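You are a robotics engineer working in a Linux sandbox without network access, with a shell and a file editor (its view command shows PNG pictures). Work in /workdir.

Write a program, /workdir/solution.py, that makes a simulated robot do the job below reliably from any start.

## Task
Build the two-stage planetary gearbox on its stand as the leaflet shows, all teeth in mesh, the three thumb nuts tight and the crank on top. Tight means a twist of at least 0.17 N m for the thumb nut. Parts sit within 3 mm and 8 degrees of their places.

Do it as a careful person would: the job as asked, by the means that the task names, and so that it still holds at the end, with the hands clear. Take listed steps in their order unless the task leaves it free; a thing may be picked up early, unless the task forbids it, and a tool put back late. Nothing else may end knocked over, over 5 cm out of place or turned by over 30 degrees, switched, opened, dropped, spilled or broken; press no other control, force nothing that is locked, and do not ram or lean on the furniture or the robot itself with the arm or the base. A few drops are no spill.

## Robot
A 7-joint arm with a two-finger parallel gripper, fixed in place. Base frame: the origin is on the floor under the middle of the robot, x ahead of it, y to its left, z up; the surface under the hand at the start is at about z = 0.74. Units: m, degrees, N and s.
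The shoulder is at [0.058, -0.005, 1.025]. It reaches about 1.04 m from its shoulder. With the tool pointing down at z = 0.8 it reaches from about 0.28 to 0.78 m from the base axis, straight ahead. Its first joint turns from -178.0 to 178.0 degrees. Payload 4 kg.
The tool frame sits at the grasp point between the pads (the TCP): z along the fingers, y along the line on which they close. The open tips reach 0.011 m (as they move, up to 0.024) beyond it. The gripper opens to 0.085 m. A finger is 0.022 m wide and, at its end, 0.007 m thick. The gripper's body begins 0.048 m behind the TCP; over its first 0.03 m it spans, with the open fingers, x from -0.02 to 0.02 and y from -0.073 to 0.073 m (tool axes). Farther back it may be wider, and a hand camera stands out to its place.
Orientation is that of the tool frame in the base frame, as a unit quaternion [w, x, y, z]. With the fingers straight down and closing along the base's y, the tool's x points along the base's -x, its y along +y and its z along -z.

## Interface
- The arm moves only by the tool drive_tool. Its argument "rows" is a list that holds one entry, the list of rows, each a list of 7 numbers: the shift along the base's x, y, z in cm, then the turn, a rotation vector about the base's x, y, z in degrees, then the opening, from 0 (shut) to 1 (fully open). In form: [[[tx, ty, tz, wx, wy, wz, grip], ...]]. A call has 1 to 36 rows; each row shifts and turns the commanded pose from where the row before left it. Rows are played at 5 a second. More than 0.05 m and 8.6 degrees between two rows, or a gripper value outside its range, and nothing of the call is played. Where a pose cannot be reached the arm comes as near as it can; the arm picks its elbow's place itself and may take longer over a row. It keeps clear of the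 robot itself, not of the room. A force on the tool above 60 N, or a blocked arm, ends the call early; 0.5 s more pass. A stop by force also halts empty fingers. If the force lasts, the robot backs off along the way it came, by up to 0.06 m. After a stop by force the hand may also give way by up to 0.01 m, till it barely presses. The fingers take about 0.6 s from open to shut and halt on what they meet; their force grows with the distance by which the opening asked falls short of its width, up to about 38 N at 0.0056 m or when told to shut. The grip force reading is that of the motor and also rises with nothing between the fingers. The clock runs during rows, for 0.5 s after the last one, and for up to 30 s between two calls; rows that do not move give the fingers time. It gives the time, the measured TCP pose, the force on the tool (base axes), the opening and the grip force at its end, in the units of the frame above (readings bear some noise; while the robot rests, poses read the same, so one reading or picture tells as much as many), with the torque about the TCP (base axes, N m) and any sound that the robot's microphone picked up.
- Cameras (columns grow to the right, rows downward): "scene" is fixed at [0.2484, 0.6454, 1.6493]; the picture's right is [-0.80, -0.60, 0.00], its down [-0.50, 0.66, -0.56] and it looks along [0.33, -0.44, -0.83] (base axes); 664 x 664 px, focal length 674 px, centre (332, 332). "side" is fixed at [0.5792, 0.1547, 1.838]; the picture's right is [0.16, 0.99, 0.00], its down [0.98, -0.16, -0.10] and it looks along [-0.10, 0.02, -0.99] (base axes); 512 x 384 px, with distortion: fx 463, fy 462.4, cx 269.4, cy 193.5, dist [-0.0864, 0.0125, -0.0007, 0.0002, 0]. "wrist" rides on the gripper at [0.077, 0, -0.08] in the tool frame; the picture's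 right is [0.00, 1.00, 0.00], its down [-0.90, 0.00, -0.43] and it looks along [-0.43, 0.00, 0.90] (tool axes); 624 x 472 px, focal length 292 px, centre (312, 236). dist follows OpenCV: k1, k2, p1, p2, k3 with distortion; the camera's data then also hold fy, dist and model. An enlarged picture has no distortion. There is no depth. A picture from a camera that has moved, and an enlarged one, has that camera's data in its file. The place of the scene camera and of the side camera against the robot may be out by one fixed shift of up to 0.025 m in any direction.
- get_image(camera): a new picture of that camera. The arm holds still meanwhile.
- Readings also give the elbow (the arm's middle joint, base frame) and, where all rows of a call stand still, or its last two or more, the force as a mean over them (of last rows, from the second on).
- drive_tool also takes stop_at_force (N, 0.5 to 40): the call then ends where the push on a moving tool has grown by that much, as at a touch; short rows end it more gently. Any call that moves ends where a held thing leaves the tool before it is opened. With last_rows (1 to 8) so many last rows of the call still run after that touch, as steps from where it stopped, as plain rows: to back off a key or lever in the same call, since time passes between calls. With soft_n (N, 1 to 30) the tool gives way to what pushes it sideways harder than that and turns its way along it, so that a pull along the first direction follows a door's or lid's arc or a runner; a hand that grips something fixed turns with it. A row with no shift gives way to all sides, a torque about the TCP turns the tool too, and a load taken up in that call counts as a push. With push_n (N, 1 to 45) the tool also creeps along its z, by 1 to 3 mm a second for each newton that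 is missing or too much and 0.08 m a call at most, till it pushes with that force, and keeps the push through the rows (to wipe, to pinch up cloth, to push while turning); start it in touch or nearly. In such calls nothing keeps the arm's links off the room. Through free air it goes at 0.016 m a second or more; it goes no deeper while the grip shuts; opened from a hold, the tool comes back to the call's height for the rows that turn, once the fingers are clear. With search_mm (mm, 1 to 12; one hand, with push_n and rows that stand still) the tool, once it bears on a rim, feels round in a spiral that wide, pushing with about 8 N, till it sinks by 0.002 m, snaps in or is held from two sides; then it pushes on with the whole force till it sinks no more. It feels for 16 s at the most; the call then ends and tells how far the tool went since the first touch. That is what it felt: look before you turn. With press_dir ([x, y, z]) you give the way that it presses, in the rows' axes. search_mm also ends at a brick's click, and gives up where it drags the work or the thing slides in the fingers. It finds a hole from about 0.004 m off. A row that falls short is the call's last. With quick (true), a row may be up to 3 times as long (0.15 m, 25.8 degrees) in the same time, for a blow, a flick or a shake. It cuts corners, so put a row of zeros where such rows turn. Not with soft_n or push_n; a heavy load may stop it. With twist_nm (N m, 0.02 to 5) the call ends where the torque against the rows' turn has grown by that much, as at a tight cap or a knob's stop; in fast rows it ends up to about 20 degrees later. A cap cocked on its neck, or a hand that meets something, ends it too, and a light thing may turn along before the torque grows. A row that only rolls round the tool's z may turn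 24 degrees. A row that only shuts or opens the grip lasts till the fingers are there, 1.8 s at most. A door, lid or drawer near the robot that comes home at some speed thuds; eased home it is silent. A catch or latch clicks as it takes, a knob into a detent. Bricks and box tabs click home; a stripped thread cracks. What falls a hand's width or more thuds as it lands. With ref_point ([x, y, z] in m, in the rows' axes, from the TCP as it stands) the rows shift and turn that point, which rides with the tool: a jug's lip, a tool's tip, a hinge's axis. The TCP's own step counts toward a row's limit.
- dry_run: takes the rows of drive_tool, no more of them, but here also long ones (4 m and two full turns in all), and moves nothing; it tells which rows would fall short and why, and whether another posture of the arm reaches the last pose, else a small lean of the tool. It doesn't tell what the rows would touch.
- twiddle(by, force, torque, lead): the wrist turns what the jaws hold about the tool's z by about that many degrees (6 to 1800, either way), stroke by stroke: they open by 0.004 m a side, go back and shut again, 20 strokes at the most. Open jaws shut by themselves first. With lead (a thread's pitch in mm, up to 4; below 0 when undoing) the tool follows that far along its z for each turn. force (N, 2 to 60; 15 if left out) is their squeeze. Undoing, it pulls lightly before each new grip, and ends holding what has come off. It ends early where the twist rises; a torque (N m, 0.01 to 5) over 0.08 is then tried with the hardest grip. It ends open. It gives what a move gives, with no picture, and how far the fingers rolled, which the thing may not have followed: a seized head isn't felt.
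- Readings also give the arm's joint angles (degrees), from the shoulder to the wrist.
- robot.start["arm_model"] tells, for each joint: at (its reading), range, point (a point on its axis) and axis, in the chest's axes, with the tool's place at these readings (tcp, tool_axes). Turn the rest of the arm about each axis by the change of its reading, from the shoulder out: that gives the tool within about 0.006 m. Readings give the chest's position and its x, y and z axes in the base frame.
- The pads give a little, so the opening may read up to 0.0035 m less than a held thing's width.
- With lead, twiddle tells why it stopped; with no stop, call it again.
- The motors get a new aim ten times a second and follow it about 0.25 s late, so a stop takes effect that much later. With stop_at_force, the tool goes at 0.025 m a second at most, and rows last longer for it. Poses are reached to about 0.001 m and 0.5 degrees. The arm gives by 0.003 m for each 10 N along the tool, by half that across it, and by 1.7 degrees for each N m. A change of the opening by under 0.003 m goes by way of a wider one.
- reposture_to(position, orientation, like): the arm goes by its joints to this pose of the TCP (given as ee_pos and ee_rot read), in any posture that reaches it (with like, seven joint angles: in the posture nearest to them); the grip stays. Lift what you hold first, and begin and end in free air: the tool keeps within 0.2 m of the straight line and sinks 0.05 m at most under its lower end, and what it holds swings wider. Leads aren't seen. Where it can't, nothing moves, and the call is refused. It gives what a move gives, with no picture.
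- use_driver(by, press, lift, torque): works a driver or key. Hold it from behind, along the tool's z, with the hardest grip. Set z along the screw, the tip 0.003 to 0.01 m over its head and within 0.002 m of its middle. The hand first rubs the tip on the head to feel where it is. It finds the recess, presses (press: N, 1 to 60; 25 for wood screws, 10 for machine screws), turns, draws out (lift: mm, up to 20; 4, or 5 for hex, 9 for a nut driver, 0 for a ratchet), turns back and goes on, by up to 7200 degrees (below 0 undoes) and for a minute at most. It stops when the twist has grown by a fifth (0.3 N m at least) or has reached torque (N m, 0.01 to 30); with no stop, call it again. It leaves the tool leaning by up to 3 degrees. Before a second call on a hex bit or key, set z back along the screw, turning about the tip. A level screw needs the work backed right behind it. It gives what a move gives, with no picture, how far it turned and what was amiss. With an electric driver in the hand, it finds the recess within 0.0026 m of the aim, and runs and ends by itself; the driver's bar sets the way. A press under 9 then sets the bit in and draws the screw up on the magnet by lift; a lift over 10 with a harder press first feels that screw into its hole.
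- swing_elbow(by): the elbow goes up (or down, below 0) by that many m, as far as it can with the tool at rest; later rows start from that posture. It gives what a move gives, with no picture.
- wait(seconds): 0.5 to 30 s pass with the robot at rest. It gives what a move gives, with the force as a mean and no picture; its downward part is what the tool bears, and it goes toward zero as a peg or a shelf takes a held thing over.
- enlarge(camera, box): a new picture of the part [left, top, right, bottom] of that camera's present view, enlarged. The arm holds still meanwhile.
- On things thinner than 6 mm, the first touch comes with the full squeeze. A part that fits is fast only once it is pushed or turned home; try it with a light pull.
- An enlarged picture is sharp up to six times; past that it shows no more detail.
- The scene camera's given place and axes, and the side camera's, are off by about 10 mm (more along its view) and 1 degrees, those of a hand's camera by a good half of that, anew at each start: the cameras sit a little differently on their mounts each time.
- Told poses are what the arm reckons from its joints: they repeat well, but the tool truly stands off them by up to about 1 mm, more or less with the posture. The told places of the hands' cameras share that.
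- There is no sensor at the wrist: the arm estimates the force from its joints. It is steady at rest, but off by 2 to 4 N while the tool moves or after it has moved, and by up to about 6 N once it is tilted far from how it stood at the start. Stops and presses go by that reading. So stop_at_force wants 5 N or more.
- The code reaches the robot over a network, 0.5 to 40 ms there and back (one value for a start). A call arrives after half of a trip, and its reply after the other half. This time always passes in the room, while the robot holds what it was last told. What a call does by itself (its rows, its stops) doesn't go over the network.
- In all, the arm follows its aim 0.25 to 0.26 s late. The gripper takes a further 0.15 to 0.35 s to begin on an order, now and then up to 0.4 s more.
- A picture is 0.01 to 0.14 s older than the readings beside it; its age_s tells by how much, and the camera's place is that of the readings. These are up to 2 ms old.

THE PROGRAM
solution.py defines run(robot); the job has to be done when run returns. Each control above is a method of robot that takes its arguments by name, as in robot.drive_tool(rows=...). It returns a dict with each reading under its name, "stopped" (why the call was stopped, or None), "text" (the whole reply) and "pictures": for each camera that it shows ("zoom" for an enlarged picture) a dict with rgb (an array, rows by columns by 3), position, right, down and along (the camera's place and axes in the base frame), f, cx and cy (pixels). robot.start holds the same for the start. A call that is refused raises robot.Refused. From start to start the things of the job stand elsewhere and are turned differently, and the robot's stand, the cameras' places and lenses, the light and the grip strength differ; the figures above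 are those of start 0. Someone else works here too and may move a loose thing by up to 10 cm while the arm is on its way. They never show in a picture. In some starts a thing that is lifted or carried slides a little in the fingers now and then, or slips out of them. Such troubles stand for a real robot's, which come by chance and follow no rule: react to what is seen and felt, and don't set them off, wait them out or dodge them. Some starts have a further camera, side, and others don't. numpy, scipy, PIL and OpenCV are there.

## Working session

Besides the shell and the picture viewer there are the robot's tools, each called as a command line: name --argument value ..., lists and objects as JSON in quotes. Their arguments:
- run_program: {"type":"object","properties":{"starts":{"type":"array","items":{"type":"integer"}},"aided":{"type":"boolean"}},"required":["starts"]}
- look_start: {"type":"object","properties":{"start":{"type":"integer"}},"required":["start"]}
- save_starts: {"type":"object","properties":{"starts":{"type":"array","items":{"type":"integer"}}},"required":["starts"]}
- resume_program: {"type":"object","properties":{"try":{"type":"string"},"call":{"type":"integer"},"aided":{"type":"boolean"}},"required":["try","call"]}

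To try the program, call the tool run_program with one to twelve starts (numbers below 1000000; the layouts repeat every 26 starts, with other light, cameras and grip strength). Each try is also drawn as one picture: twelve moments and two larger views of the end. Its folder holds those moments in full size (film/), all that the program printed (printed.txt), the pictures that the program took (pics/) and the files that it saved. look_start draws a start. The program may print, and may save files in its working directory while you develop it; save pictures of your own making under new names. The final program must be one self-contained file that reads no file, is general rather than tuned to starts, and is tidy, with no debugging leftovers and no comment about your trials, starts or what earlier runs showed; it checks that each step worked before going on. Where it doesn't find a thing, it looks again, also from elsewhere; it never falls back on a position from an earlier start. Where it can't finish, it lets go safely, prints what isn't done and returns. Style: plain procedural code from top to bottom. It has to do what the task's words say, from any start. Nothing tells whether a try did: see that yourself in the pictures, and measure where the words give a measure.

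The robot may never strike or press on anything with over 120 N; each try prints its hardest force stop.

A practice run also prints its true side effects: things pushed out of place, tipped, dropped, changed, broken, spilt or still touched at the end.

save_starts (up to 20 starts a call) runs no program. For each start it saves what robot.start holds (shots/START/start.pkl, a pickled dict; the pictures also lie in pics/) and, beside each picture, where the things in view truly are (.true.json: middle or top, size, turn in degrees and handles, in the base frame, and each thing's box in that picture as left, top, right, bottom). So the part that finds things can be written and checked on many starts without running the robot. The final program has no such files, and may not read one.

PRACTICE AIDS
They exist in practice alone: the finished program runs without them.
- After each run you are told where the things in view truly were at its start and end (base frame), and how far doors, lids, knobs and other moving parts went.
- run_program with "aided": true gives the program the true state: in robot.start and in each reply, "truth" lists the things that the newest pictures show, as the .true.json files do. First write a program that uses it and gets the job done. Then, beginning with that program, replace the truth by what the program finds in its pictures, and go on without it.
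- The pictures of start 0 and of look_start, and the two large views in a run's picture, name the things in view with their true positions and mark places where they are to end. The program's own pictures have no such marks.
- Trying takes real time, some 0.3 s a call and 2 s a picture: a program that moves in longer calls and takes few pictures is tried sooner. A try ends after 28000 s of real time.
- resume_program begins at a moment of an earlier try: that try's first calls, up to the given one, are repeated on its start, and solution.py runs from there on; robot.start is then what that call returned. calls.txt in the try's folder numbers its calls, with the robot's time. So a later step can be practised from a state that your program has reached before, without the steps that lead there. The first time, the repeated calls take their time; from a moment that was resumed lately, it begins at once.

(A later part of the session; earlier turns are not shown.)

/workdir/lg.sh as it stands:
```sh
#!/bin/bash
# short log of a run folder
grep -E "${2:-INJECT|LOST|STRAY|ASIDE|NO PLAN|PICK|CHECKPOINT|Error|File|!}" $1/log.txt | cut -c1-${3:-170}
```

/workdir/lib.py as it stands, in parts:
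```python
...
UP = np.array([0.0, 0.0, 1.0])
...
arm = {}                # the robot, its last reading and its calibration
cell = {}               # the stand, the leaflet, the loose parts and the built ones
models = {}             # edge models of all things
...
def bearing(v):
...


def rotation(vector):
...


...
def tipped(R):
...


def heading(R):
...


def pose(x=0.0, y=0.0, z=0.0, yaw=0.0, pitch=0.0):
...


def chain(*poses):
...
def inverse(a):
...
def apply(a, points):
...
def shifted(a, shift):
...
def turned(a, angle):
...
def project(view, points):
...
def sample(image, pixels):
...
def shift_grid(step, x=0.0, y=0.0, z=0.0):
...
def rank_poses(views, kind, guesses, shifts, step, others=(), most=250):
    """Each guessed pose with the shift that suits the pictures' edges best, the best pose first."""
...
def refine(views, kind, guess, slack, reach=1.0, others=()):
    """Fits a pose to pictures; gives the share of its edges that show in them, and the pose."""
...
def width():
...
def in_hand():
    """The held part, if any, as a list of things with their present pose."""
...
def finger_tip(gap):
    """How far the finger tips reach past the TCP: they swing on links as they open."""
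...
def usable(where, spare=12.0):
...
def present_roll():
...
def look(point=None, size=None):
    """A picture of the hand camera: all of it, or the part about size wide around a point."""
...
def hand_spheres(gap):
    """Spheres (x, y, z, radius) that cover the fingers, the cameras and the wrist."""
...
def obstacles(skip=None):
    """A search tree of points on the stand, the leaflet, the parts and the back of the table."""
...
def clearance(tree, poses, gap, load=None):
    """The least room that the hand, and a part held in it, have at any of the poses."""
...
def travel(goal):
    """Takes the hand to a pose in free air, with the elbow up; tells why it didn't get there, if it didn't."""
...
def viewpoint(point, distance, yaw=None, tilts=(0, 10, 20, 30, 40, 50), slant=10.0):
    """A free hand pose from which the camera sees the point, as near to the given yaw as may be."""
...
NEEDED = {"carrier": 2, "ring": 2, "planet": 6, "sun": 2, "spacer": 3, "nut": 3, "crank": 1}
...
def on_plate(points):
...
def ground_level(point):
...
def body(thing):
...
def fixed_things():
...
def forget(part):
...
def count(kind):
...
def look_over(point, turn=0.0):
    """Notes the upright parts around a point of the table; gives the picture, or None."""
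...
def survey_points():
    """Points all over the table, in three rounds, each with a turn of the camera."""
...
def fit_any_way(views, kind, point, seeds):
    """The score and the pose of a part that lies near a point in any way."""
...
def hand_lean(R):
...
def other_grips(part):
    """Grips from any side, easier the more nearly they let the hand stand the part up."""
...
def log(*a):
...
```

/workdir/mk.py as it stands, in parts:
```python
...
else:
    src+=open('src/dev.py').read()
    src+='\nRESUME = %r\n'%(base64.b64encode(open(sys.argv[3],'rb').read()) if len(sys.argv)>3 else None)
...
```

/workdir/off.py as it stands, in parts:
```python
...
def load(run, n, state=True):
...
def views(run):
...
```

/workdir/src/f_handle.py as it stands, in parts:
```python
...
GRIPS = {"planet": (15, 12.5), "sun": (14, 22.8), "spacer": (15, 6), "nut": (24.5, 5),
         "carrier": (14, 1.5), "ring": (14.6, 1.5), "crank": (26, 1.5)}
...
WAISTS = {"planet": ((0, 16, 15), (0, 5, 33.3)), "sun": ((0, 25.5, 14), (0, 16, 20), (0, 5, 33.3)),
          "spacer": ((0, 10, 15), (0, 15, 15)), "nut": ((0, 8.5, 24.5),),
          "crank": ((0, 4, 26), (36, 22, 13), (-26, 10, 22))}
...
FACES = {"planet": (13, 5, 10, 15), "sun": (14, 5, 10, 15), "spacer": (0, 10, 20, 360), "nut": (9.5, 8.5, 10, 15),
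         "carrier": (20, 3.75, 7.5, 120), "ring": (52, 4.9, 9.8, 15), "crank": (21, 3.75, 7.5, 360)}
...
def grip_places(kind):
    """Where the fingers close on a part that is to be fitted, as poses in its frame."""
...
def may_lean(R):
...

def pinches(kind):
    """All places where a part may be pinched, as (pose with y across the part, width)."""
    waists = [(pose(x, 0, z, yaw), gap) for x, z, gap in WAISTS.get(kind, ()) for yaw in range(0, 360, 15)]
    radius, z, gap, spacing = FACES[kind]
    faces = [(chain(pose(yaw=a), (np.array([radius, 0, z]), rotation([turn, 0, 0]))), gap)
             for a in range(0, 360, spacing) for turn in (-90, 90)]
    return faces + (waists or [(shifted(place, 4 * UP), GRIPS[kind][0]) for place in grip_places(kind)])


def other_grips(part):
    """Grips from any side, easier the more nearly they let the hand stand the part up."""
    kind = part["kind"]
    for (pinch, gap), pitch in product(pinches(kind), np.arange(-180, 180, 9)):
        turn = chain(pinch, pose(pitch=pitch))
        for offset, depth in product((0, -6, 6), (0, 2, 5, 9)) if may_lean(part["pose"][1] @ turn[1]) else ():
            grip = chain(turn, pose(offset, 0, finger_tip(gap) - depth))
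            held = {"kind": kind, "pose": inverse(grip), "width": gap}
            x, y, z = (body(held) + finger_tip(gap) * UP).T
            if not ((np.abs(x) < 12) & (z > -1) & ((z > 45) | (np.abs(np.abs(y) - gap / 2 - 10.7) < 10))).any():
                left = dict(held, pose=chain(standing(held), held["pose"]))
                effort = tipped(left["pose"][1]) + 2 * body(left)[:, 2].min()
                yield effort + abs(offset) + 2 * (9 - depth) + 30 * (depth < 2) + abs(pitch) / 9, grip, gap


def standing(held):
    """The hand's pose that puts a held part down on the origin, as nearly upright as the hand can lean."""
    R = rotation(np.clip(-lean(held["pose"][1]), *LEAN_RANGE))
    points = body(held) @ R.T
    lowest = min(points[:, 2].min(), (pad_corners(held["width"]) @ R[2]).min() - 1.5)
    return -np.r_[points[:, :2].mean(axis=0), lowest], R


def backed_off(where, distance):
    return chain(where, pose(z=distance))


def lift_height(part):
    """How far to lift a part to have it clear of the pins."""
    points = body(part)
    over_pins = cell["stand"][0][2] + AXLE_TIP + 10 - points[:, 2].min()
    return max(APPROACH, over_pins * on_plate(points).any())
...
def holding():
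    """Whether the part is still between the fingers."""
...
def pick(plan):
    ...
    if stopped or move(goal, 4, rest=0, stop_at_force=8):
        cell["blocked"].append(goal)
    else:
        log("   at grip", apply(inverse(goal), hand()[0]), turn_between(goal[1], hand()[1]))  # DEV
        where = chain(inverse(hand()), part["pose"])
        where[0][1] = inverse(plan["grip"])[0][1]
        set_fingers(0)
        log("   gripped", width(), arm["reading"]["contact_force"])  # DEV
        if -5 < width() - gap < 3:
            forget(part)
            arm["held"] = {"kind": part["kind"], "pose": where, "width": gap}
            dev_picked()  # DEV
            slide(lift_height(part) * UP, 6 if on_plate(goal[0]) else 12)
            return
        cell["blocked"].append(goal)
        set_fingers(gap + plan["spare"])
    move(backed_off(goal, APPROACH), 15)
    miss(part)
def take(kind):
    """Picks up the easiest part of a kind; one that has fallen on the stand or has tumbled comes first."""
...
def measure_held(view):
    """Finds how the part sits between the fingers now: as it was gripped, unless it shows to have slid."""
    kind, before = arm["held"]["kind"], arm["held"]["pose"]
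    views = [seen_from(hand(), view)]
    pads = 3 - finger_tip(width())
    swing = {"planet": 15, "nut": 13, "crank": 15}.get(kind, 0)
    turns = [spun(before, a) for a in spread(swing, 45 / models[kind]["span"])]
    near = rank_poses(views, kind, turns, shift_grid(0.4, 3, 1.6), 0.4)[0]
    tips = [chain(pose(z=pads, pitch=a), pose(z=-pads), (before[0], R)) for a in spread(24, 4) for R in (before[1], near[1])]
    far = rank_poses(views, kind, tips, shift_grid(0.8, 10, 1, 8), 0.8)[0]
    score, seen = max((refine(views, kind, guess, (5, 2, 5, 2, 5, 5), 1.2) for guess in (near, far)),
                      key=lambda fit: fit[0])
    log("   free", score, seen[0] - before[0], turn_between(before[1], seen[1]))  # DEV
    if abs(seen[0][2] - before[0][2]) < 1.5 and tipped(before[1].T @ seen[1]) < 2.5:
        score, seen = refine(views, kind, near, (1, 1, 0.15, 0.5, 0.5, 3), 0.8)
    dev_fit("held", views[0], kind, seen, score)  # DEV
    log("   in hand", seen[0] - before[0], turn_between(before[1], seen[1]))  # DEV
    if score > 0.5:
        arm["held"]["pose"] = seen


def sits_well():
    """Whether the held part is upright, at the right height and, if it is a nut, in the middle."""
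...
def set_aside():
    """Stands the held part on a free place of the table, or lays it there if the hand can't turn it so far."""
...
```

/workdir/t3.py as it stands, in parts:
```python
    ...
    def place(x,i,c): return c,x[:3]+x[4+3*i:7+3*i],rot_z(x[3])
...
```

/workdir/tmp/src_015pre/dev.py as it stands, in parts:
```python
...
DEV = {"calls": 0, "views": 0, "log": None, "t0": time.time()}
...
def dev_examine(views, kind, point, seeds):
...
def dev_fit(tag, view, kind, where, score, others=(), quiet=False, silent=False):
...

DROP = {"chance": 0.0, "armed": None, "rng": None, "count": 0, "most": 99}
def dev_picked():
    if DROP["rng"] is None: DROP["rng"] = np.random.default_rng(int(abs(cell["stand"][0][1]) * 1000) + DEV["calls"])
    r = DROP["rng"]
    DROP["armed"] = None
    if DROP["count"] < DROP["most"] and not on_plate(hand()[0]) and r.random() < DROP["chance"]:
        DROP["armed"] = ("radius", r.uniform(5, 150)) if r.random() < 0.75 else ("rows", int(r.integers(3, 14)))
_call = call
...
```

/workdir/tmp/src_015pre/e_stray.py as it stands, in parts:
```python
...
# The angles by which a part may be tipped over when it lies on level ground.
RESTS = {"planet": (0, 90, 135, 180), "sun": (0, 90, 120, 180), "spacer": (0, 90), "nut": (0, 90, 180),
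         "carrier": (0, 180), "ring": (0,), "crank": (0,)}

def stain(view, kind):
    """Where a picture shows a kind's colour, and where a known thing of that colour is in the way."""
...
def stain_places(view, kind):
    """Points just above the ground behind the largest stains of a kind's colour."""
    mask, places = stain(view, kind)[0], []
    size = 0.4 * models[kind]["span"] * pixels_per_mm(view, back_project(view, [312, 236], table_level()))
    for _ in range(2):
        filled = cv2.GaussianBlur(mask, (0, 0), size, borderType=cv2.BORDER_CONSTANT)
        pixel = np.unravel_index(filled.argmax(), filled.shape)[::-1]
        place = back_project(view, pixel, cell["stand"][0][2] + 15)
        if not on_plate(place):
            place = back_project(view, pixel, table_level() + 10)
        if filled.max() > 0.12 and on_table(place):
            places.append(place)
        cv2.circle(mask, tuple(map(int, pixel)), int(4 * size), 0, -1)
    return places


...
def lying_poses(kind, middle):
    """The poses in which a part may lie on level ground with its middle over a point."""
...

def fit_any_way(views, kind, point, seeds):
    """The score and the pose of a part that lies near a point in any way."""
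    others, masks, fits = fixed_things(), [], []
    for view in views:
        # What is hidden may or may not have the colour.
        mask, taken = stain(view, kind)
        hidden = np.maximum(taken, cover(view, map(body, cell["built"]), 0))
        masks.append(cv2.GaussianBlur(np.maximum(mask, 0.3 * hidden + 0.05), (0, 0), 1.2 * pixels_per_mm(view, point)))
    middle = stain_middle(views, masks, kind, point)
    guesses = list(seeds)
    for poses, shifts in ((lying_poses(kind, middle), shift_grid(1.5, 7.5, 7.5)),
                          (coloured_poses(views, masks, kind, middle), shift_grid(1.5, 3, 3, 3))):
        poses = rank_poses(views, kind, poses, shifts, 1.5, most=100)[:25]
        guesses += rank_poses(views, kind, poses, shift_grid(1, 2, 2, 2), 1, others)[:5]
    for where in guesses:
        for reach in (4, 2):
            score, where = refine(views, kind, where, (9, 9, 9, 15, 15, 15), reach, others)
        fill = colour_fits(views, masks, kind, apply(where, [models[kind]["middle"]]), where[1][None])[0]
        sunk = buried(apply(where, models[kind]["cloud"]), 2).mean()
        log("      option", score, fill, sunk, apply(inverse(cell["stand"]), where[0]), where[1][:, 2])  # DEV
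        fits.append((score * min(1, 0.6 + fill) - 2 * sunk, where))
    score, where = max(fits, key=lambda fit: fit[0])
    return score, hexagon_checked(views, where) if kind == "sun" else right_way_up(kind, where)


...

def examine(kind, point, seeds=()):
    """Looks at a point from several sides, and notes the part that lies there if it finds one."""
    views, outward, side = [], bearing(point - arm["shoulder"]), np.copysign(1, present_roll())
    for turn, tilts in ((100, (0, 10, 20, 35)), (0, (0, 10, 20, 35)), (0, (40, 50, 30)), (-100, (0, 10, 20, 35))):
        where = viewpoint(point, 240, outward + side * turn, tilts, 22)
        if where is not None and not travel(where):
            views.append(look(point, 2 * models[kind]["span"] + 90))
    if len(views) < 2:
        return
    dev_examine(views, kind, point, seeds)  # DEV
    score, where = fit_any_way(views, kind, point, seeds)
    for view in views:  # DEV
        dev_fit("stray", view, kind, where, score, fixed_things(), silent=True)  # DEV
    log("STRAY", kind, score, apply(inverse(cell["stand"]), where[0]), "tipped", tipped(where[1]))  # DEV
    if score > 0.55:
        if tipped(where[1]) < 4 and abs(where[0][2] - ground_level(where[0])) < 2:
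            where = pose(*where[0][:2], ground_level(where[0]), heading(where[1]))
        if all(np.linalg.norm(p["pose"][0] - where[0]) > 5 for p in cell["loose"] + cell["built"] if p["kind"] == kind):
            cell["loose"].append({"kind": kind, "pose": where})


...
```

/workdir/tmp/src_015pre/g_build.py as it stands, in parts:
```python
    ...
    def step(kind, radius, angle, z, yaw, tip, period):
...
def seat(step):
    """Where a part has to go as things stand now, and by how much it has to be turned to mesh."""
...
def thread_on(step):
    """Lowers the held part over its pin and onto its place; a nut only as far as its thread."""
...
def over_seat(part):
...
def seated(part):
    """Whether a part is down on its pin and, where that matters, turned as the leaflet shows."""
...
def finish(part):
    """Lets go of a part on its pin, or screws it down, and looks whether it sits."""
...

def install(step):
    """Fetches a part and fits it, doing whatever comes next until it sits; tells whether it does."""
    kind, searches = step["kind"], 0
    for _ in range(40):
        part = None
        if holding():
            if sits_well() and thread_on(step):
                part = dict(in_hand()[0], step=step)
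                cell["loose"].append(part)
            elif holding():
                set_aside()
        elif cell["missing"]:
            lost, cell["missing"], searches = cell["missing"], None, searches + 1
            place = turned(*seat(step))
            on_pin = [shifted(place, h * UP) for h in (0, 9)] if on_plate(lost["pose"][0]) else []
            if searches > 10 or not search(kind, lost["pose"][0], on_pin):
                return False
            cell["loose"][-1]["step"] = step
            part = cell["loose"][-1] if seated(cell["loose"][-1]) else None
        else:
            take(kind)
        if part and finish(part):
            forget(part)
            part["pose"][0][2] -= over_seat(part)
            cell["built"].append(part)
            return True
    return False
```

View /workdir/tmp/m.png

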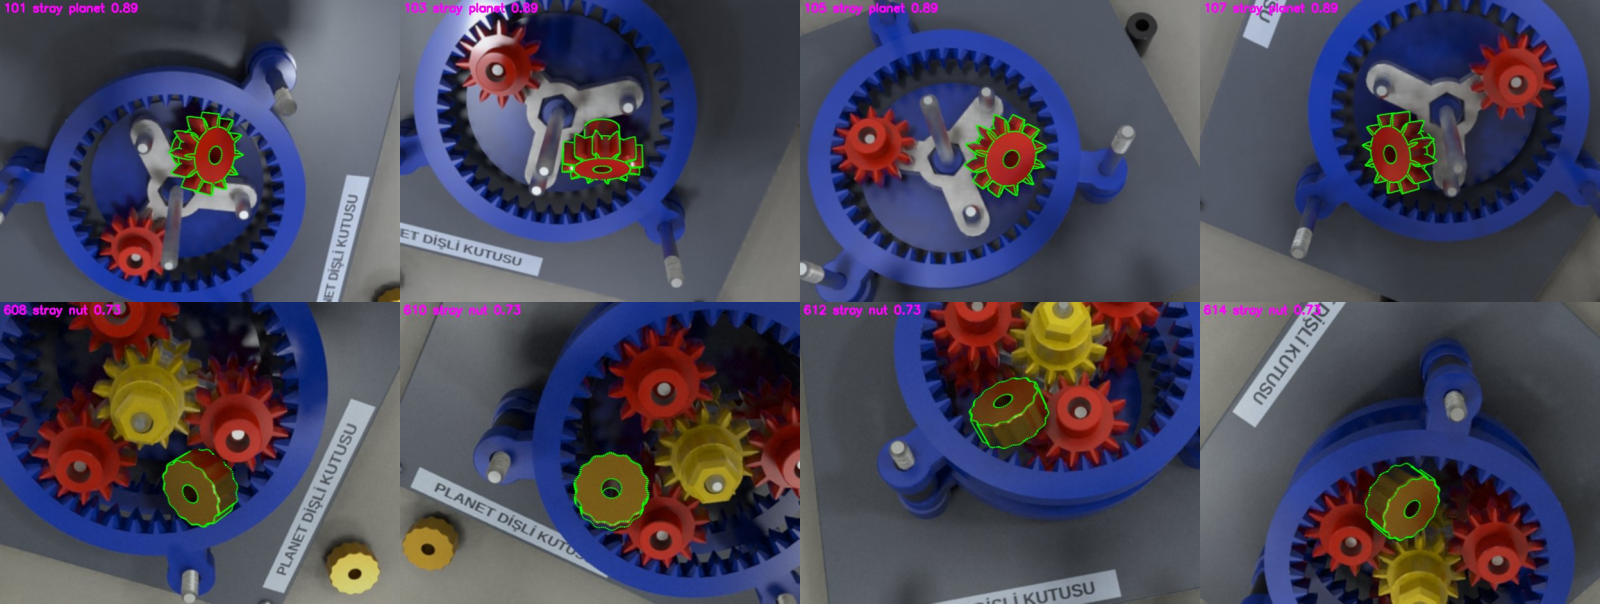

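```bash
cd /workdir; export OMP_NUM_THREADS=1 OPENBLAS_NUM_THREADS=1; cat > tmp/d9.py <<'E'
import sys; sys.path.insert(0,'.')
from off import *
run='runs/014_start59'; n=614
ex=pickle.load(open(f'{run}/ex{n:04d}.pkl','rb'))
V=[load(run,k) for k in ex['views']]; cell.update(ex['cell'])
score,where=fit_any_way(V,ex['kind'],ex['point'],ex['seeds'])
part={'kind':ex['kind'],'pose':where}; cell['loose'].append(part)
S=inverse(cell['stand'])
print('nut',apply(S,where[0]),S[1]@where[1][:,2], 'top',apply(S,body(part))[:,2].max())
for p in cell['built'][-8:]: print(p['kind'],apply(S,p['pose'][0]))
tree=obstacles(part); R=[]
for e,grip,gap in other_grips(part):
    goal=chain(where,grip)
    R.append((clearance(tree,[goal],gap+4),e,gap,goal,usable(goal)))
R.sort(key=lambda r:-r[0])
for room,e,gap,goal,u in R[:25]:
    sp=hand_spheres(gap+4); d=tree.query(apply(goal,sp[:,:3]))[0]-sp[:,3]
    print(round(room,1),round(e),gap,hand_lean(goal[1]).round(),round(heading(S[1]@goal[1])),u,sp[d.argmin()].round(),apply(S,apply(goal,sp[d.argmin(),:3])).round())
E
python3 tmp/d9.py; cat tmp/a.txt
```

```text
nut [-29.77  19.49  44.24] [0.56 0.29 0.78] top 62.26543113940829
spacer [-33.95  58.69  17.8 ]
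spacer [-33.42 -58.62  17.8 ]
carrier [-0.23  0.11 30.06]
ring [ 0.56 -0.02 37.8 ]
planet [15.91 27.21 37.1 ]
planet [-29.63   1.03  37.1 ]
planet [ 14.26 -25.88  37.1 ]
sun [-0.25 -0.03 37.6 ]
-0.2 129 10 [-51.  -5.   0.] 121 False [ -2.  10. -21.   4.] [-41.  16.  51.]
-0.2 129 10 [51.  5.  0.] -59 False [  2. -10. -21.   4.] [-41.  16.  51.]
-0.3 125 10 [-53. -20.   0.] 131 False [ -8.  10. -21.   4.] [-38.  13.  50.]
-0.3 133 10 [53. 20.  0.] -49 False [  8. -10. -21.   4.] [-38.  13.  50.]
-0.4 128 10 [-52. -12.   0.] 125 False [ -8.  10. -21.   4.] [-38.  11.  50.]
-0.4 130 10 [52. 12.  0.] -55 False [  8. -10. -21.   4.] [-38.  11.  50.]
-0.4 126 10 [-52. -14.   0.] 127 False [ -8.  10. -21.   4.] [-39.  13.  50.]
-0.4 132 10 [52. 14.  0.] -53 False [  8. -10. -21.   4.] [-39.  13.  50.]
-0.4 126 10 [ 54. -24.   0.] -80 False [ -8. -10. -21.   4.] [-41.  19.  50.]
-0.4 132 10 [-54.  24.   0.] 100 False [  8.  10. -21.   4.] [-41.  19.  50.]
-0.5 128 10 [-51.  -1.   0.] 118 False [ -8.  10. -21.   4.] [-40.  14.  51.]
-0.5 130 10 [51.  1.  0.] -62 False [  8. -10. -21.   4.] [-40.  14.  51.]
-0.5 127 10 [-52.  -8.   0.] 122 False [ -8.  10. -21.   4.] [-39.  14.  51.]
-0.5 131 10 [52.  8.  0.] -58 False [  8. -10. -21.   4.] [-39.  14.  51.]
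-0.7 131 10 [-51.  -3.   0.] 120 False [ -2.  10. -21.   4.] [-39.  14.  51.]
-0.7 127 10 [51.  3.  0.] -60 False [  2. -10. -21.   4.] [-39.  14.  51.]
-0.7 57 24.5 [40. 28.  0.] 120 False [ -5. -21.  -8.   7.] [ 2. 30. 53.]
-0.7 57 24.5 [-40. -28.   0.] -60 False [ 5. 21. -8.  7.] [ 2. 30. 53.]
-0.7 130 10 [-51.   1.   0.] 117 False [  8.  10. -21.   4.] [-45.  25.  51.]
-0.7 128 10 [51. -1.  0.] -63 False [ -8. -10. -21.   4.] [-45.  25.  51.]
-0.7 127 10 [-53. -18.   0.] 130 False [ -8.  10. -21.   4.] [-37.  11.  50.]
-0.7 131 10 [53. 18.  0.] -50 False [  8. -10. -21.   4.] [-37.  11.  50.]
-0.7 122 10 [-51.  -1.   0.] 118 False [ -8.  10. -21.   4.] [-37.   9.  51.]
-0.7 124 10 [51.  1.  0.] -62 False [  8. -10. -21.   4.] [-37.   9.  51.]
-0.8 130 10 [-52. -10.   0.] 124 False [ -8.  10. -21.   4.] [-36.   9.  50.]
runs/012_start6 done after 8 {'carrier': 2, 'ring': 2, 'planet': 6, 'sun': 2, 'spacer': 3, 'nut': 3, 'crank': 1} miss [] 15
runs/012_start7 done after 8 {'carrier': 2, 'ring': 2, 'planet': 6, 'sun': 2, 'spacer': 3, 'nut': 3, 'crank': 1} miss [] 18
runs/012_start8 done after 8 {'carrier': 2, 'ring': 2, 'planet': 6, 'sun': 2, 'spacer': 3, 'nut': 3, 'crank': 1} miss [] 17
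runs/012_start9 done after 7 {'carrier': 2, 'ring': 2, 'planet': 6, 'sun': 2, 'spacer': 3, 'nut': 3, 'crank': 1} miss [] 26
runs/012_start10 done after None {'carrier': 2, 'ring': 2, 'planet': 6, 'sun': 2, 'spacer': 3, 'nut': 3, 'crank': 0} miss [('crank', array([261., 451., 757.]))] 16
runs/012_start12 done after 8 {'carrier': 2, 'ring': 2, 'planet': 6, 'sun': 2, 'spacer': 3, 'nut': 3, 'crank': 1} miss [] 20
```

```bash
cd /workdir; python3 - <<'E'
p='src/f_handle.py'; s=open(p).read()
old=s[s.index('def pinches(kind):'):s.index('def standing(held):')]
s=s.replace(old,'''def pinches(kind):
    """All places where a part may be pinched, as (pose with y across the part, width, how far askew)."""
    radius, level, thickness, spacing = FACES[kind]
    faces = [(chain(pose(yaw=a), (np.array([radius, 0, level]), rotation([turn, 0, 0]))), thickness, 0)
             for a in range(0, 360, spacing) for turn in (-90, 90)]
    waists = [(chain(pose(x, 0, z, yaw), (np.zeros(3), rotation([skew, 0, 0]))), gap, skew)
              for x, z, gap in WAISTS.get(kind, ()) for yaw in range(0, 360, 15) for skew in (0, -20, 20, -40, 40)]
    return faces + (waists or [(shifted(place, 4 * UP), GRIPS[kind][0], 0) for place in grip_places(kind)])


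def centred(kind, grip, gap):
    """A skew grip and its width, fitted to the edges that the pads meet; or None if these would slip."""
    points = apply(inverse(grip), models[kind]["cloud"]) + finger_tip(gap) * UP
    near = points[(np.abs(points[:, 0]) < 14) & (points[:, 2] > -3)]
    between = near[(np.abs(near[:, 0]) < 11) & (near[:, 2] > 0)]
    if len(between):
        low, high = between[between[:, 1].argmin()], between[between[:, 1].argmax()]
        span = high[1] - low[1]
        if span > max(8, 0.94 * np.linalg.norm(high - low), np.ptp(near[:, 1]) - 1.5):
            return chain(grip, pose(0, (low[1] + high[1]) / 2, finger_tip(span) - finger_tip(gap))), span
    return None


def other_grips(part):
    """Grips from any side, easier the more nearly they let the hand stand the part up."""
    kind = part["kind"]
    for (pinch, size, skew), pitch in product(pinches(kind), np.arange(-180, 180, 9)):
        turn = chain(pinch, pose(pitch=pitch))
        for offset, depth in product((0, -7, 7), (0, 2, 5, 9)) if may_lean(part["pose"][1] @ turn[1]) else ():
            grip, gap = chain(turn, pose(offset, 0, finger_tip(size) - depth)), size
            if skew:
                grip, gap = centred(kind, grip, gap) or (None, 0)
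            if grip and fits_between(kind, grip, gap):
                held = {"kind": kind, "pose": inverse(grip), "width": gap}
                left = dict(held, pose=chain(standing(held), held["pose"]))
                effort = tipped(left["pose"][1]) + 2 * body(left)[:, 2].min() + abs(offset) + abs(pitch) / 9
                yield effort + 2 * (9 - depth) + 30 * (depth < 2) + 70 * (skew != 0), grip, gap


def fits_between(kind, grip, gap):
    """Whether the rest of a part is clear of the fingers and the palm."""
    x, y, z = (apply(inverse(grip), models[kind]["cloud"]) + finger_tip(gap) * UP).T
    return not ((np.abs(x) < 12) & (z > -1) & ((z > 45) | (np.abs(np.abs(y) - gap / 2 - 10.7) < 10))).any()


''')
s=s.replace("        if -5 < width() - gap < 3:\n            forget(part)","        if max(5, gap - 12) < width() < gap + 3:\n            forget(part)")
open(p,'w').write(s)
E
python3 mk.py lib; export OMP_NUM_THREADS=1 OPENBLAS_NUM_THREADS=1; python3 t9.py 014_start52:107 014_start59:614; python3 mont.py tmp/m2.png 1 1600 tmp/plan_52_107.png tmp/plan_59_614.png
```

```text
014_start52:107 planet 0.89 135 11 s ({'width': 33.3, 'spare': 10.0, 'cost': 196.3, 'room': 1.0}, array([-5.,  0.,  0.]))
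014_start59:614 nut 0.73 39 13 s ({'width': 26.1, 'spare': 6.0, 'cost': 150.3, 'room': 1.9}, array([ 16., -12.,   0.]))
```

View /workdir/tmp/m2.png

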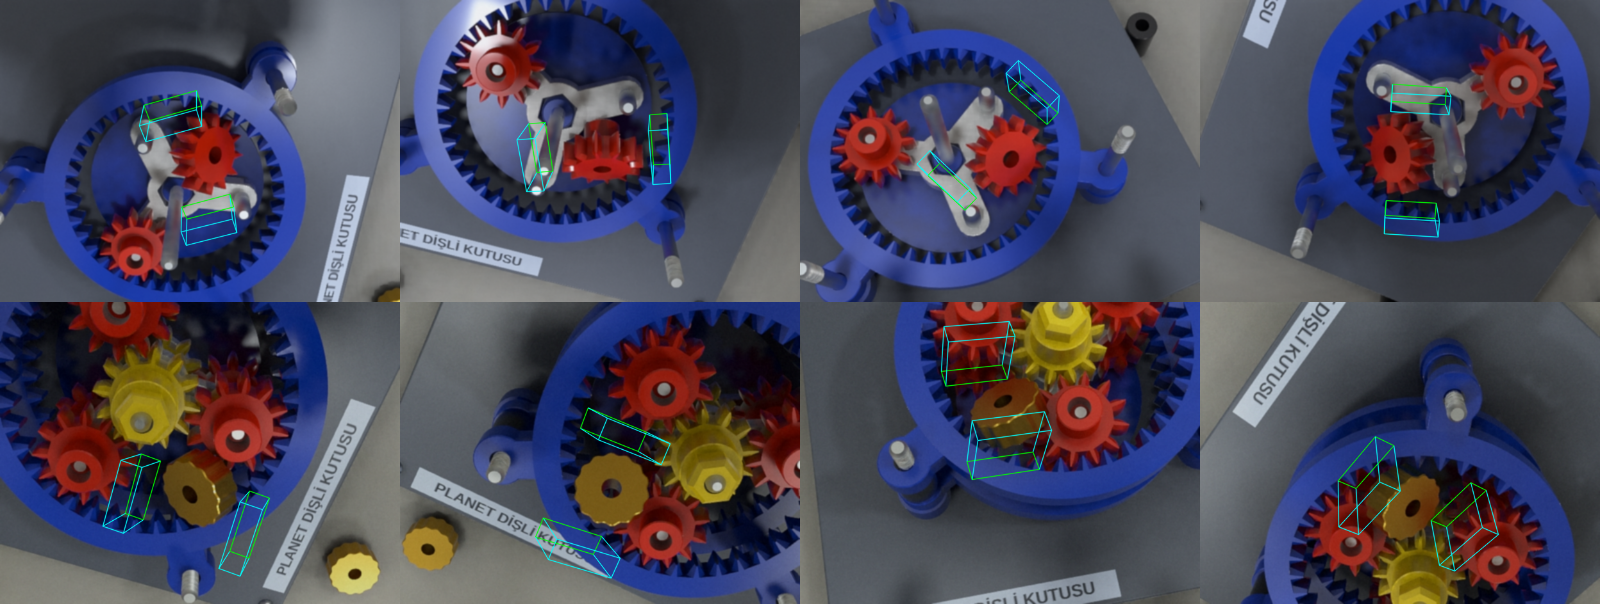

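```bash
cd /workdir; export OMP_NUM_THREADS=1 OPENBLAS_NUM_THREADS=1; grep -h STRAY runs/01[34]_*/log.txt | awk '$5>0.55 {print $4, int($NF/5+0.5)*5}' | sort | uniq -c | sort -k2,2 -k3,3n | awk '{printf "%s %s:%s  ", $2,$3,$1} END {print ""}'; ./lg.sh runs/014_start56 "INJECT|LOST|STRAY" 100 | head -60 | awk 'NR<6 || NR>32'; for r in runs/01[34]_*; do echo $r $(grep STRAY $r/log.txt | awk '{printf "%s%s ", substr($4,1,2), ($5>0.55?"+":"-")}'); done
```

```text
carrier 0:11  carrier 5:1  carrier 15:1  carrier 90:3  carrier 170:1  carrier 180:1  crank 0:2  crank 105:1  nut 0:1  nut 40:11  planet 0:16  planet 90:2  planet 135:13  planet 180:1  ring 0:1  ring 15:2  spacer 0:8  spacer 90:1  sun 0:8  sun 25:1  sun 75:1  sun 105:1  sun 120:1  
[188 331.0] INJECT spacer rows [-97.32 256.81  74.48]
[189 334.4] LOST spacer 0.0 [-97.57 257.22  74.25]
[199 353.2] STRAY spacer 0.15 [-197.5   177.81   61.9 ] tipped 78.88
[207 368.4] STRAY spacer 0.81 [-164.19  318.65  -15.83] tipped 89.9
[227 405.4] INJECT spacer radius [-53.57  10.05  76.99]
[481 1050.7] STRAY carrier 0.19 [-246.2    96.82   70.26] tipped 87.68
[489 1073.1] STRAY carrier 0.11 [-220.24  343.01   20.92] tipped 100.57
[499 1101.4] STRAY carrier 0.2 [-246.42   62.39   58.2 ] tipped 69.29
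[509 1129.7] STRAY carrier 0.2 [93.14 10.94 20.41] tipped 101.85
[517 1154.2] STRAY carrier 0.25 [-15.08 -15.06  61.61] tipped 124.23
[527 1183.6] STRAY carrier 0.27 [-245.68  -88.95   34.81] tipped 132.36
[535 1206.8] STRAY carrier 0.12 [-265.95 -163.93    7.64] tipped 59.42
[545 1229.3] STRAY carrier 0.3 [ 109.78 -533.26    4.18] tipped 102.26
[555 1252.8] STRAY carrier 0.21 [ 255.84 -390.07   22.08] tipped 81.41
[565 1272.8] STRAY carrier 0.25 [ 267.8  -401.02   10.46] tipped 98.97
[577 1298.9] STRAY carrier 0.25 [ 170.62 -259.7    85.07] tipped 105.2
[587 1326.7] STRAY carrier 0.77 [-111.07 -225.29   -0.78] tipped 89.97
[611 1378.4] STRAY carrier 0.92 [-114.35 -225.29  -22.23] tipped 0.35
[652 1451.2] INJECT planet radius [-73.23  78.06  84.45]
[653 1455.0] LOST planet 0.0 [-72.85  78.21  83.72]
[663 1474.5] STRAY planet 0.74 [-18.92  97.08  -3.44] tipped 0.35
[685 1521.7] INJECT planet radius [-20.19 127.8   84.38]
[686 1526.2] LOST planet 0.0 [-20.38 127.24  83.94]
[696 1544.8] STRAY planet 0.65 [-50.15 143.44  -5.54] tipped 90.36
[720 1599.8] STRAY planet 0.72 [-43.25 163.17 -22.19] tipped 0.32
[788 1714.7] INJECT sun radius [ 24.86 122.39  71.62]
[789 1719.1] LOST sun 0.0 [ 25.07 122.55  71.74]
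[799 1738.3] STRAY sun 0.73 [ 24.74 239.79 -22.48] tipped 0.03
[904 2091.3] INJECT nut radius [-98.62  60.44  86.61]
[905 2095.1] LOST nut 0.0 [-98.85  60.28  85.79]
[915 2114.1] STRAY nut 0.76 [-99.54  57.8  -17.98] tipped 37.78
runs/013_start1 ca+ ca+ ca+ ca+ ri+
runs/013_start4 ca+ ca+ ca+ ca+ ca- ca+ ca+
runs/013_start6 ca+ ri+ ri+ pl+ pl+
runs/014_start52 pl+ pl+ pl+ pl+ pl+ pl+ pl+ pl+ pl+ pl+
runs/014_start53 su+ ca- ca- ca- ca- ca- ca- ca- ca- ca- ca- ca- ca- ca- ca- ca- ca- ca- ca- ca- ca- ca- ca- ca- ca- ca- ca- ca- ca- ca- ca- ca- ca- ca- ca- ca- ca- ca- ca- ca- ca- ca- ca- ca- ca- ca- ca- ca-
runs/014_start54 ca+
runs/014_start55 pl+ pl+ su+ sp- sp- sp- sp- sp+ sp+ sp+ sp+ sp+ ca+ pl+ pl+ pl+ pl+ su+ su+
runs/014_start56 sp- sp+ sp+ ca- ca- ca- ca- ca- ca- ca- ca- ca- ca- ca- ca- ca- ca- ca- ca- ca- ca- ca- ca- ca- ca- ca- ca- ca- ca- ca- ca- ca- ca- ca- ca- ca- ca- ca+ ca+ pl+ pl+ pl+ su+ nu+
runs/014_start57 ca+ sp+ su+
runs/014_start59 pl+ pl+ pl+ pl+ pl+ pl+ sp+ ca+ ca+ pl+ pl+ pl+ nu+ nu+ nu+ nu+ nu+ nu+ nu+ nu+ nu+ nu+
runs/014_start61 pl+
runs/014_start62 pl+ su+ nu+ cr+ cr+ cr+
runs/014_start63 su+ su+ su+ su+ su+ nu- nu-
```

```bash
cd /workdir; python3 - <<'E'
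p='src/e_stray.py'; s=open(p).read()
s=s.replace('''"nut": (0, 90, 180),
         "carrier": (0, 180), "ring": (0,), "crank": (0,)}''','''"nut": (0, 90, 180),
         "carrier": (0, 90, 180), "ring": (0,), "crank": (0,)}''')
s=s.replace("    for _ in range(2):\n        filled = cv2.GaussianBlur(mask","    for _ in range(5):\n        filled = cv2.GaussianBlur(mask")
s=s.replace('''def fit_any_way(''','''def likeness(view, kind, place):
    """How well one picture suits a part that lies on level ground at about this place."""
    mask = cv2.GaussianBlur(stain(view, kind)[0], (0, 0), 1.5)
    poses = rank_poses([view], kind, lying_poses(kind, place), shift_grid(1.5, 12, 12), 1.5, most=100)[:5]
    fits = [refine([view], kind, where, (9, 9, 3, 9, 9, 15), 3) for where in poses]
    return max(score * sample(mask, project(view, body({"kind": kind, "pose": where}))[None]).mean() for score, where in fits)


def fit_any_way(''')
open(p,'w').write(s)
E
python3 mk.py lib; export OMP_NUM_THREADS=1 OPENBLAS_NUM_THREADS=1; cat > t10.py <<'E'
from off import *
import sys,time,re
for run in sys.argv[1:]:
    L=open(run+'/log.txt').read().split('\n'); ev=[]
    for l in L:
        m=re.match(r'\[(\d+) \S+\] LOST (\w+)',l)
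        if m: ev.append([int(m[1]),m[2],None,None])
        m=re.match(r'\[(\d+) \S+\] STRAY (\w+) (\S+) \[(.*)\] tipped (\S+)',l)
        if m and ev and ev[-1][2] is None and float(m[3])>0.55: ev[-1][2:]=int(m[1]),(np.array(m[4].split(),float),float(m[5]))
    for a,kind,b,true in ev:
        if b is None: continue
        print(run[-2:],kind,true)
        for n in views(run):
            if not a<n<b: continue
            d=pickle.load(open(f'{run}/v{n:04d}.pkl','rb'))
            if not 330<d['pic']['f']<600 or d['pic']['position'][2]*1000-740<235: continue
            v=load(run,n); t=time.time(); out=[]
            for pl in stain_places(v,kind):
                q=apply(inverse(cell['stand']),pl)
                out.append(f"{'*' if np.linalg.norm((q-true[0])[:2])<30 else ''}{likeness(v,kind,pl):.2f}")
            print('   ',n,out,round(time.time()-t),flush=True)
E
(timeout 500 python3 t10.py runs/014_start55 runs/014_start59 runs/014_start62 > tmp/a.txt 2>&1 &) ; timeout 500 python3 t10.py runs/014_start56 runs/013_start4 runs/013_start1 runs/014_start63 > tmp/b.txt 2>&1; cat tmp/b.txt tmp/a.txt | cut -c1-100
```

```text
56 spacer (array([-164.19,  318.65,  -15.83]), 89.9)
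    191 ['0.48', '*0.71', '0.14', '0.06', '0.08'] 2
56 spacer (array([-53.99,   8.69,  18.47]), 0.46)
    230 ['*0.25', '0.17', '0.76', '0.67', '0.69'] 2
56 carrier (array([-111.07, -225.29,   -0.78]), 89.97)
    262 ['0.24', '0.11', '*0.52', '0.15', '0.13'] 14
    282 ['0.22', '0.52', '*0.59', '0.09', '0.25'] 12
    300 ['0.10', '0.04', '*0.42', '0.08'] 10
    319 ['0.22', '0.42'] 4
    337 ['0.22', '0.28', '0.34', '*0.56', '0.43'] 11
    355 ['0.15', '0.03', '0.17', '*0.40', '0.42'] 12
    373 ['0.24', '0.05', '0.05', '0.25', '0.35'] 12
    391 ['0.33', '0.19', '0.09', '0.30'] 9
    409 ['0.16', '0.08', '0.44'] 7
    427 ['0.08', '0.18', '0.03'] 7
    445 ['0.30', '0.15', '0.09', '0.14'] 9
    455 ['0.07', '0.15', '0.19'] 7
    473 ['0.13', '0.07', '0.02'] 8
    491 ['0.26', '0.08', '0.08', '0.41'] 10
    501 ['0.10', '0.15', '0.04', '0.02', '0.07'] 12
    519 ['0.09', '0.17', '*0.45', '0.10', '0.20'] 11
    537 ['0.13', '0.12'] 6
    547 ['0.43', '0.37', '0.19'] 6
    557 ['0.22', '0.08', '0.29', '0.19', '0.23'] 13
    579 ['*0.49', '0.10'] 5
56 planet (array([-18.92,  97.08,  -3.44]), 0.35)
    655 ['*0.72'] 1
56 planet (array([-50.15, 143.44,  -5.54]), 90.36)
    688 ['*0.81'] 1
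56 sun (array([ 24.74, 239.79, -22.48]), 0.03)
    791 ['*0.64'] 1
56 nut (array([-99.54,  57.8 , -17.98]), 37.78)
    907 ['*0.51'] 1
t4 carrier (array([-128.33,  211.51,  -22.55]), 0.09)
    51 ['0.24', '*0.81', '0.01', '0.30', '0.05'] 13
t4 carrier (array([-10.73, -46.92,  -0.26]), 5.07)
    69 ['*0.82', '0.07', '0.03'] 8
t4 carrier (array([ -20.55, -169.62,    3.14]), 170.64)
    101 ['*0.92', '0.11', '0.12', '0.15'] 11
t4 carrier (array([-30.43,  56.48,  15.81]), 179.65)
    119 ['*0.75', '0.11', '0.32', '0.02'] 9
t1 carrier (array([-171.08,  203.85,  -22.79]), 0.1)
    43 ['0.24', '*0.88', '0.15', '0.06'] 10
t1 carrier (array([-3.94, -2.59, 22.22]), 90.0)
    61 ['*0.66', '0.02', '0.02'] 8
t1 carrier (array([-159.21,  131.62,  -22.29]), 0.13)
    103 ['0.38', '*0.82', '0.23', '0.27', '0.22'] 11
t1 ring (array([ 12.04, -21.01,  13.49]), 15.99)
    139 ['0.03'] 1
    141 ['0.04'] 1
    143 ['0.06'] 1
    145 ['0.02'] 1
63 sun (array([0.35, 0.2 , 8.27]), 0.06)
    150 ['*0.66'] 1
63 sun (array([ 37.57, 310.48,  -3.6 ]), 119.25)
    367 ['*0.55'] 1
63 sun (array([-6.87, 31.84, 50.86]), 75.81)
    420 ['*0.44'] 1
55 planet (array([ -91.88, -309.05,  -23.12]), 0.4)
    79 ['*0.71'] 1
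55 planet (array([ -6.43, -98.01,  -3.83]), 0.3)
    131 ['*0.71'] 1
55 sun (array([-33.94, 225.98, -16.49]), 23.23)
    167 ['*0.56'] 1
55 spacer (array([-117.02,   20.51,  -22.67]), 0.19)
    202 ['0.22', '0.25', '0.12', '0.16', '0.09'] 1
    222 ['0.32', '0.25', '0.20', '0.56', '0.23'] 2
    240 ['*0.76', '0.10', '0.10', '0.05', '0.03'] 2
55 spacer (array([-40.41, 224.85, -22.99]), 0.48)
    257 ['*0.82', '0.32', '0.07', '0.13', '0.26'] 2
55 spacer (array([ 93.06, 227.66, -23.12]), 0.39)
    274 ['0.27', '*0.72', '0.20', '0.26', '0.35'] 1
55 spacer (array([-83.75, 121.37, -22.8 ]), 0.63)
    325 ['0.34', '0.15', '0.13', '*0.35', '0.25'] 1
55 spacer (array([ -32.68, -125.12,  -22.98]), 0.31)
    361 ['0.36', '*0.73', '0.29', '0.00', '0.00'] 1
55 carrier (array([-117.47,   28.51,  -22.7 ]), 0.3)
    395 ['*0.59'] 3
55 planet (array([ 84.61, 191.78,  -3.73]), 134.89)
    446 ['*0.83', '0.05'] 2
55 planet (array([ 74.62, 314.55, -23.28]), 0.14)
    534 ['*0.72'] 1
55 planet (array([ 78.01, 320.8 , -23.21]), 0.12)
    550 ['*0.72'] 1
55 sun (array([  2.13, -36.49,  63.94]), 107.18)
    584 ['*0.54'] 1
59 planet (array([ 35.67, -99.03,  14.99]), 134.87)
    85 ['*0.81'] 1
59 planet (array([-142.47,  -93.66,  -23.08]), 0.13)
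    193 ['*0.69'] 1
59 planet (array([ -71.35, -158.16,  -22.72]), 0.07)
    211 ['*0.72'] 1
59 spacer (array([-149.54, -108.36,  -22.76]), 0.07)
    279 ['0.15', '0.24', '0.13', '0.17', '0.05'] 2
59 carrier (array([-101.66,  150.4 ,  -22.4 ]), 0.11)
    344 ['0.33', '*0.81', '0.22', '0.57', '0.31'] 12
59 carrier (array([-16.31,  45.33,  21.3 ]), 13.97)
    362 ['*0.70', '0.02', '0.01'] 9
59 planet (array([182.81, 311.32, -23.83]), 1.07)
    491 ['*0.73'] 1
59 planet (array([ 23.45, 235.83,  -4.26]), 132.82)
    523 ['*0.80', '0.07', '0.06'] 2
59 planet (array([-80.24, 322.52, -22.93]), 0.31)
    542 ['*0.76', '0.14'] 2
59 nut (array([-29.77,  19.49,  44.24]), 38.68)
    606 ['*0.45'] 1
62 planet (array([-68.87,  98.03,  -3.7 ]), 0.31)
    292 ['*0.27'] 1
62 sun (array([ -25.54, -229.81,  -22.6 ]), 0.24)
    367 ['*0.63'] 1
62 crank (array([-65.74, 302.35,  -8.66]), 104.72)
    503 ['*0.13'] 1
62 crank (array([-52.15, 254.83, -22.5 ]), 0.06)
    544 ['*0.80'] 1
```

```bash
cd /workdir; python3 - <<'E'
p='src/e_stray.py'; s=open(p).read()
s=s.replace('''    mask = cv2.GaussianBlur(stain(view, kind)[0], (0, 0), 1.5)
    poses = rank_poses([view], kind, lying_poses(kind, place), shift_grid(1.5, 12, 12), 1.5, most=100)[:5]
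    fits = [refine([view], kind, where, (9, 9, 3, 9, 9, 15), 3) for where in poses]
    return max(score * sample(mask, project(view, body({"kind": kind, "pose": where}))[None]).mean() for score, where in fits)
''','''    mask, cloud = cv2.GaussianBlur(stain(view, kind)[0], (0, 0), 1.5), models[kind]["cloud"][None]
    poses = rank_poses([view], kind, lying_poses(kind, place), shift_grid(1.5, 12, 12), 1.5, most=100)[:5]
    fits = [refine([view], kind, where, (9, 9, 3, 9, 9, 15), 3) for where in poses]
    return max(score * sample(mask, project(view, apply(where, cloud))).mean() for score, where in fits)
''')
old=s[s.index('def examine('):]
new='''def examine(kind, point, seeds):
    """Looks at a point from several sides, and notes the part that lies there; tells whether it found a new one."""
    views, outward, side = [], bearing(point - arm["shoulder"]), np.copysign(1, present_roll())
    for turn, tilts in ((100, (0, 10, 20, 35)), (0, (0, 10, 20, 35)), (0, (40, 50, 30)), (-100, (0, 10, 20, 35))):
        where = viewpoint(point, 240, outward + side * turn, tilts, 22)
        if where is not None and not travel(where):
            views.append(look(point, 2 * models[kind]["span"] + 90))
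    if len(views) < 2:
        return False
    dev_examine(views, kind, point, seeds)  # DEV
    score, where = fit_any_way(views, kind, point, seeds)
    for view in views:  # DEV
        dev_fit("stray", view, kind, where, score, fixed_things(), silent=True)  # DEV
    log("STRAY", kind, score, apply(inverse(cell["stand"]), where[0]), "tipped", tipped(where[1]))  # DEV
    known = [p["pose"][0] for p in cell["loose"] + cell["built"] if p["kind"] == kind]
    if score < 0.55 or any(np.linalg.norm(place - where[0]) < 5 for place in known):
        return False
    if tipped(where[1]) < 4 and abs(where[0][2] - ground_level(where[0])) < 2:
        where = pose(*where[0][:2], ground_level(where[0]), heading(where[1]))
    cell["loose"].append({"kind": kind, "pose": where})
    return True


def sightings(kind, point, turn):
    """Looks over a point; gives the places where a part may lie, as (likeness, place, poses to try)."""
    known = list(cell["loose"])
    view = look_over(point, turn)
    places = [(likeness(view, kind, place), place, []) for place in stain_places(view, kind)] if view else []
    for part in cell["loose"]:
        if part["kind"] == kind and not any(part is other for other in known):
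            places.append((1.0, body(part).mean(axis=0), [part["pose"]]))
            forget(part)
    log("   sightings", [(round(float(p[0]), 2), apply(inverse(cell["stand"]), p[1])[:2].round()) for p in places])  # DEV
    return places


def search(kind, near, seeds):
    """Looks for a part that has fallen or been moved: first near a point, then all over the table."""
    arm["opening"] = 1.0
    wanted, places, tried = min(count(kind) + 1, NEEDED[kind]), [(0.45, seed[0], []) for seed in seeds[:1]], []
    near = np.array([near[0], near[1], ground_level(near)])
    # After each look, the likely places are examined, and so many of the doubtful ones.
    looks = [(near, 0, 2), (near, 100, 3)] + [(point, turn, 0) for point, turn in survey_points()] + [(near, -100, 15)]
    for point, turn, doubtful in looks if count(kind) < wanted else looks[:2]:
        places = sorted(places + sightings(kind, point, turn), key=lambda entry: -entry[0])
        while places and (places[0][0] > 0.5 or doubtful > 0):
            _, place, poses = places.pop(0)
            if sum(np.linalg.norm(place - p) < 25 for p in tried) < 2:
                tried.append(place)
                doubtful -= 1
                poses += [seed for seed in seeds if np.linalg.norm(seed[0] - place) < 70]
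                if examine(kind, place, poses) and count(kind) >= wanted:
                    return True
    return False
'''
s=s.replace(old,new)
open(p,'w').write(s)

p='src/g_build.py'; s=open(p).read()
old=s[s.index('def install(step):'):]
new='''def install(step):
    """Fetches a part and fits it, doing whatever comes next until it sits; tells whether it does."""
    kind, vain_searches = step["kind"], 0
    for _ in range(40):
        part = None
        if holding():
            if sits_well() and thread_on(step):
                part = dict(in_hand()[0], step=step)
                cell["loose"].append(part)
            elif holding():
                set_aside()
        elif cell["missing"]:
            lost, cell["missing"] = cell["missing"]["pose"][0], None
            if vain_searches > 2:
                return False
            on_pin = [shifted(turned(*seat(step)), h * UP) for h in (0, 9)]
            vain_searches += not search(kind, lost, on_pin if on_plate(lost) else [])
            for found in cell["loose"]:
                if found["kind"] == kind and seated(dict(found, step=step)):
                    part, found["step"] = found, step
        else:
            take(kind)
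        if part and finish(part):
            forget(part)
            part["pose"][0][2] -= over_seat(part)
            cell["built"].append(part)
            return True
    return False
'''
s=s.replace(old,new)
open(p,'w').write(s)
p='src/f_handle.py'; s=open(p).read()
s=s.replace('tipped(before[1].T @ seen[1]) < 2.5:','tipped(before[1].T @ seen[1]) < (5 if kind == "nut" else 2.5):')
open(p,'w').write(s)

p='src/dev.py'; s=open(p).read()
s=s.replace('''DROP["armed"] = ("radius", r.uniform(5, 150)) if r.random() < 0.75 else ("rows", int(r.integers(3, 14)))''','''DROP["armed"] = ("radius", r.uniform(5, DROP["radius"])) if r.random() < DROP["share"] else ("rows", int(r.integers(3, 14)))''').replace('"most": 99}','"most": 99, "radius": 150, "share": 0.75}')
open(p,'w').write(s)
E
cat > src/x_drop.py <<'E'

DROP.update(radius=85, share=0.9)
_picked = dev_picked
def dev_picked():
    DROP["chance"] = 0.0 if len(cell["built"]) < 2 or DROP.get("step") == len(cell["built"]) else 0.45
    _picked()
    if DROP["armed"]: DROP["step"] = len(cell["built"])
E
python3 mk.py dev x_drop.py; python3 -c "import solution"
```

```text
(no output)
```

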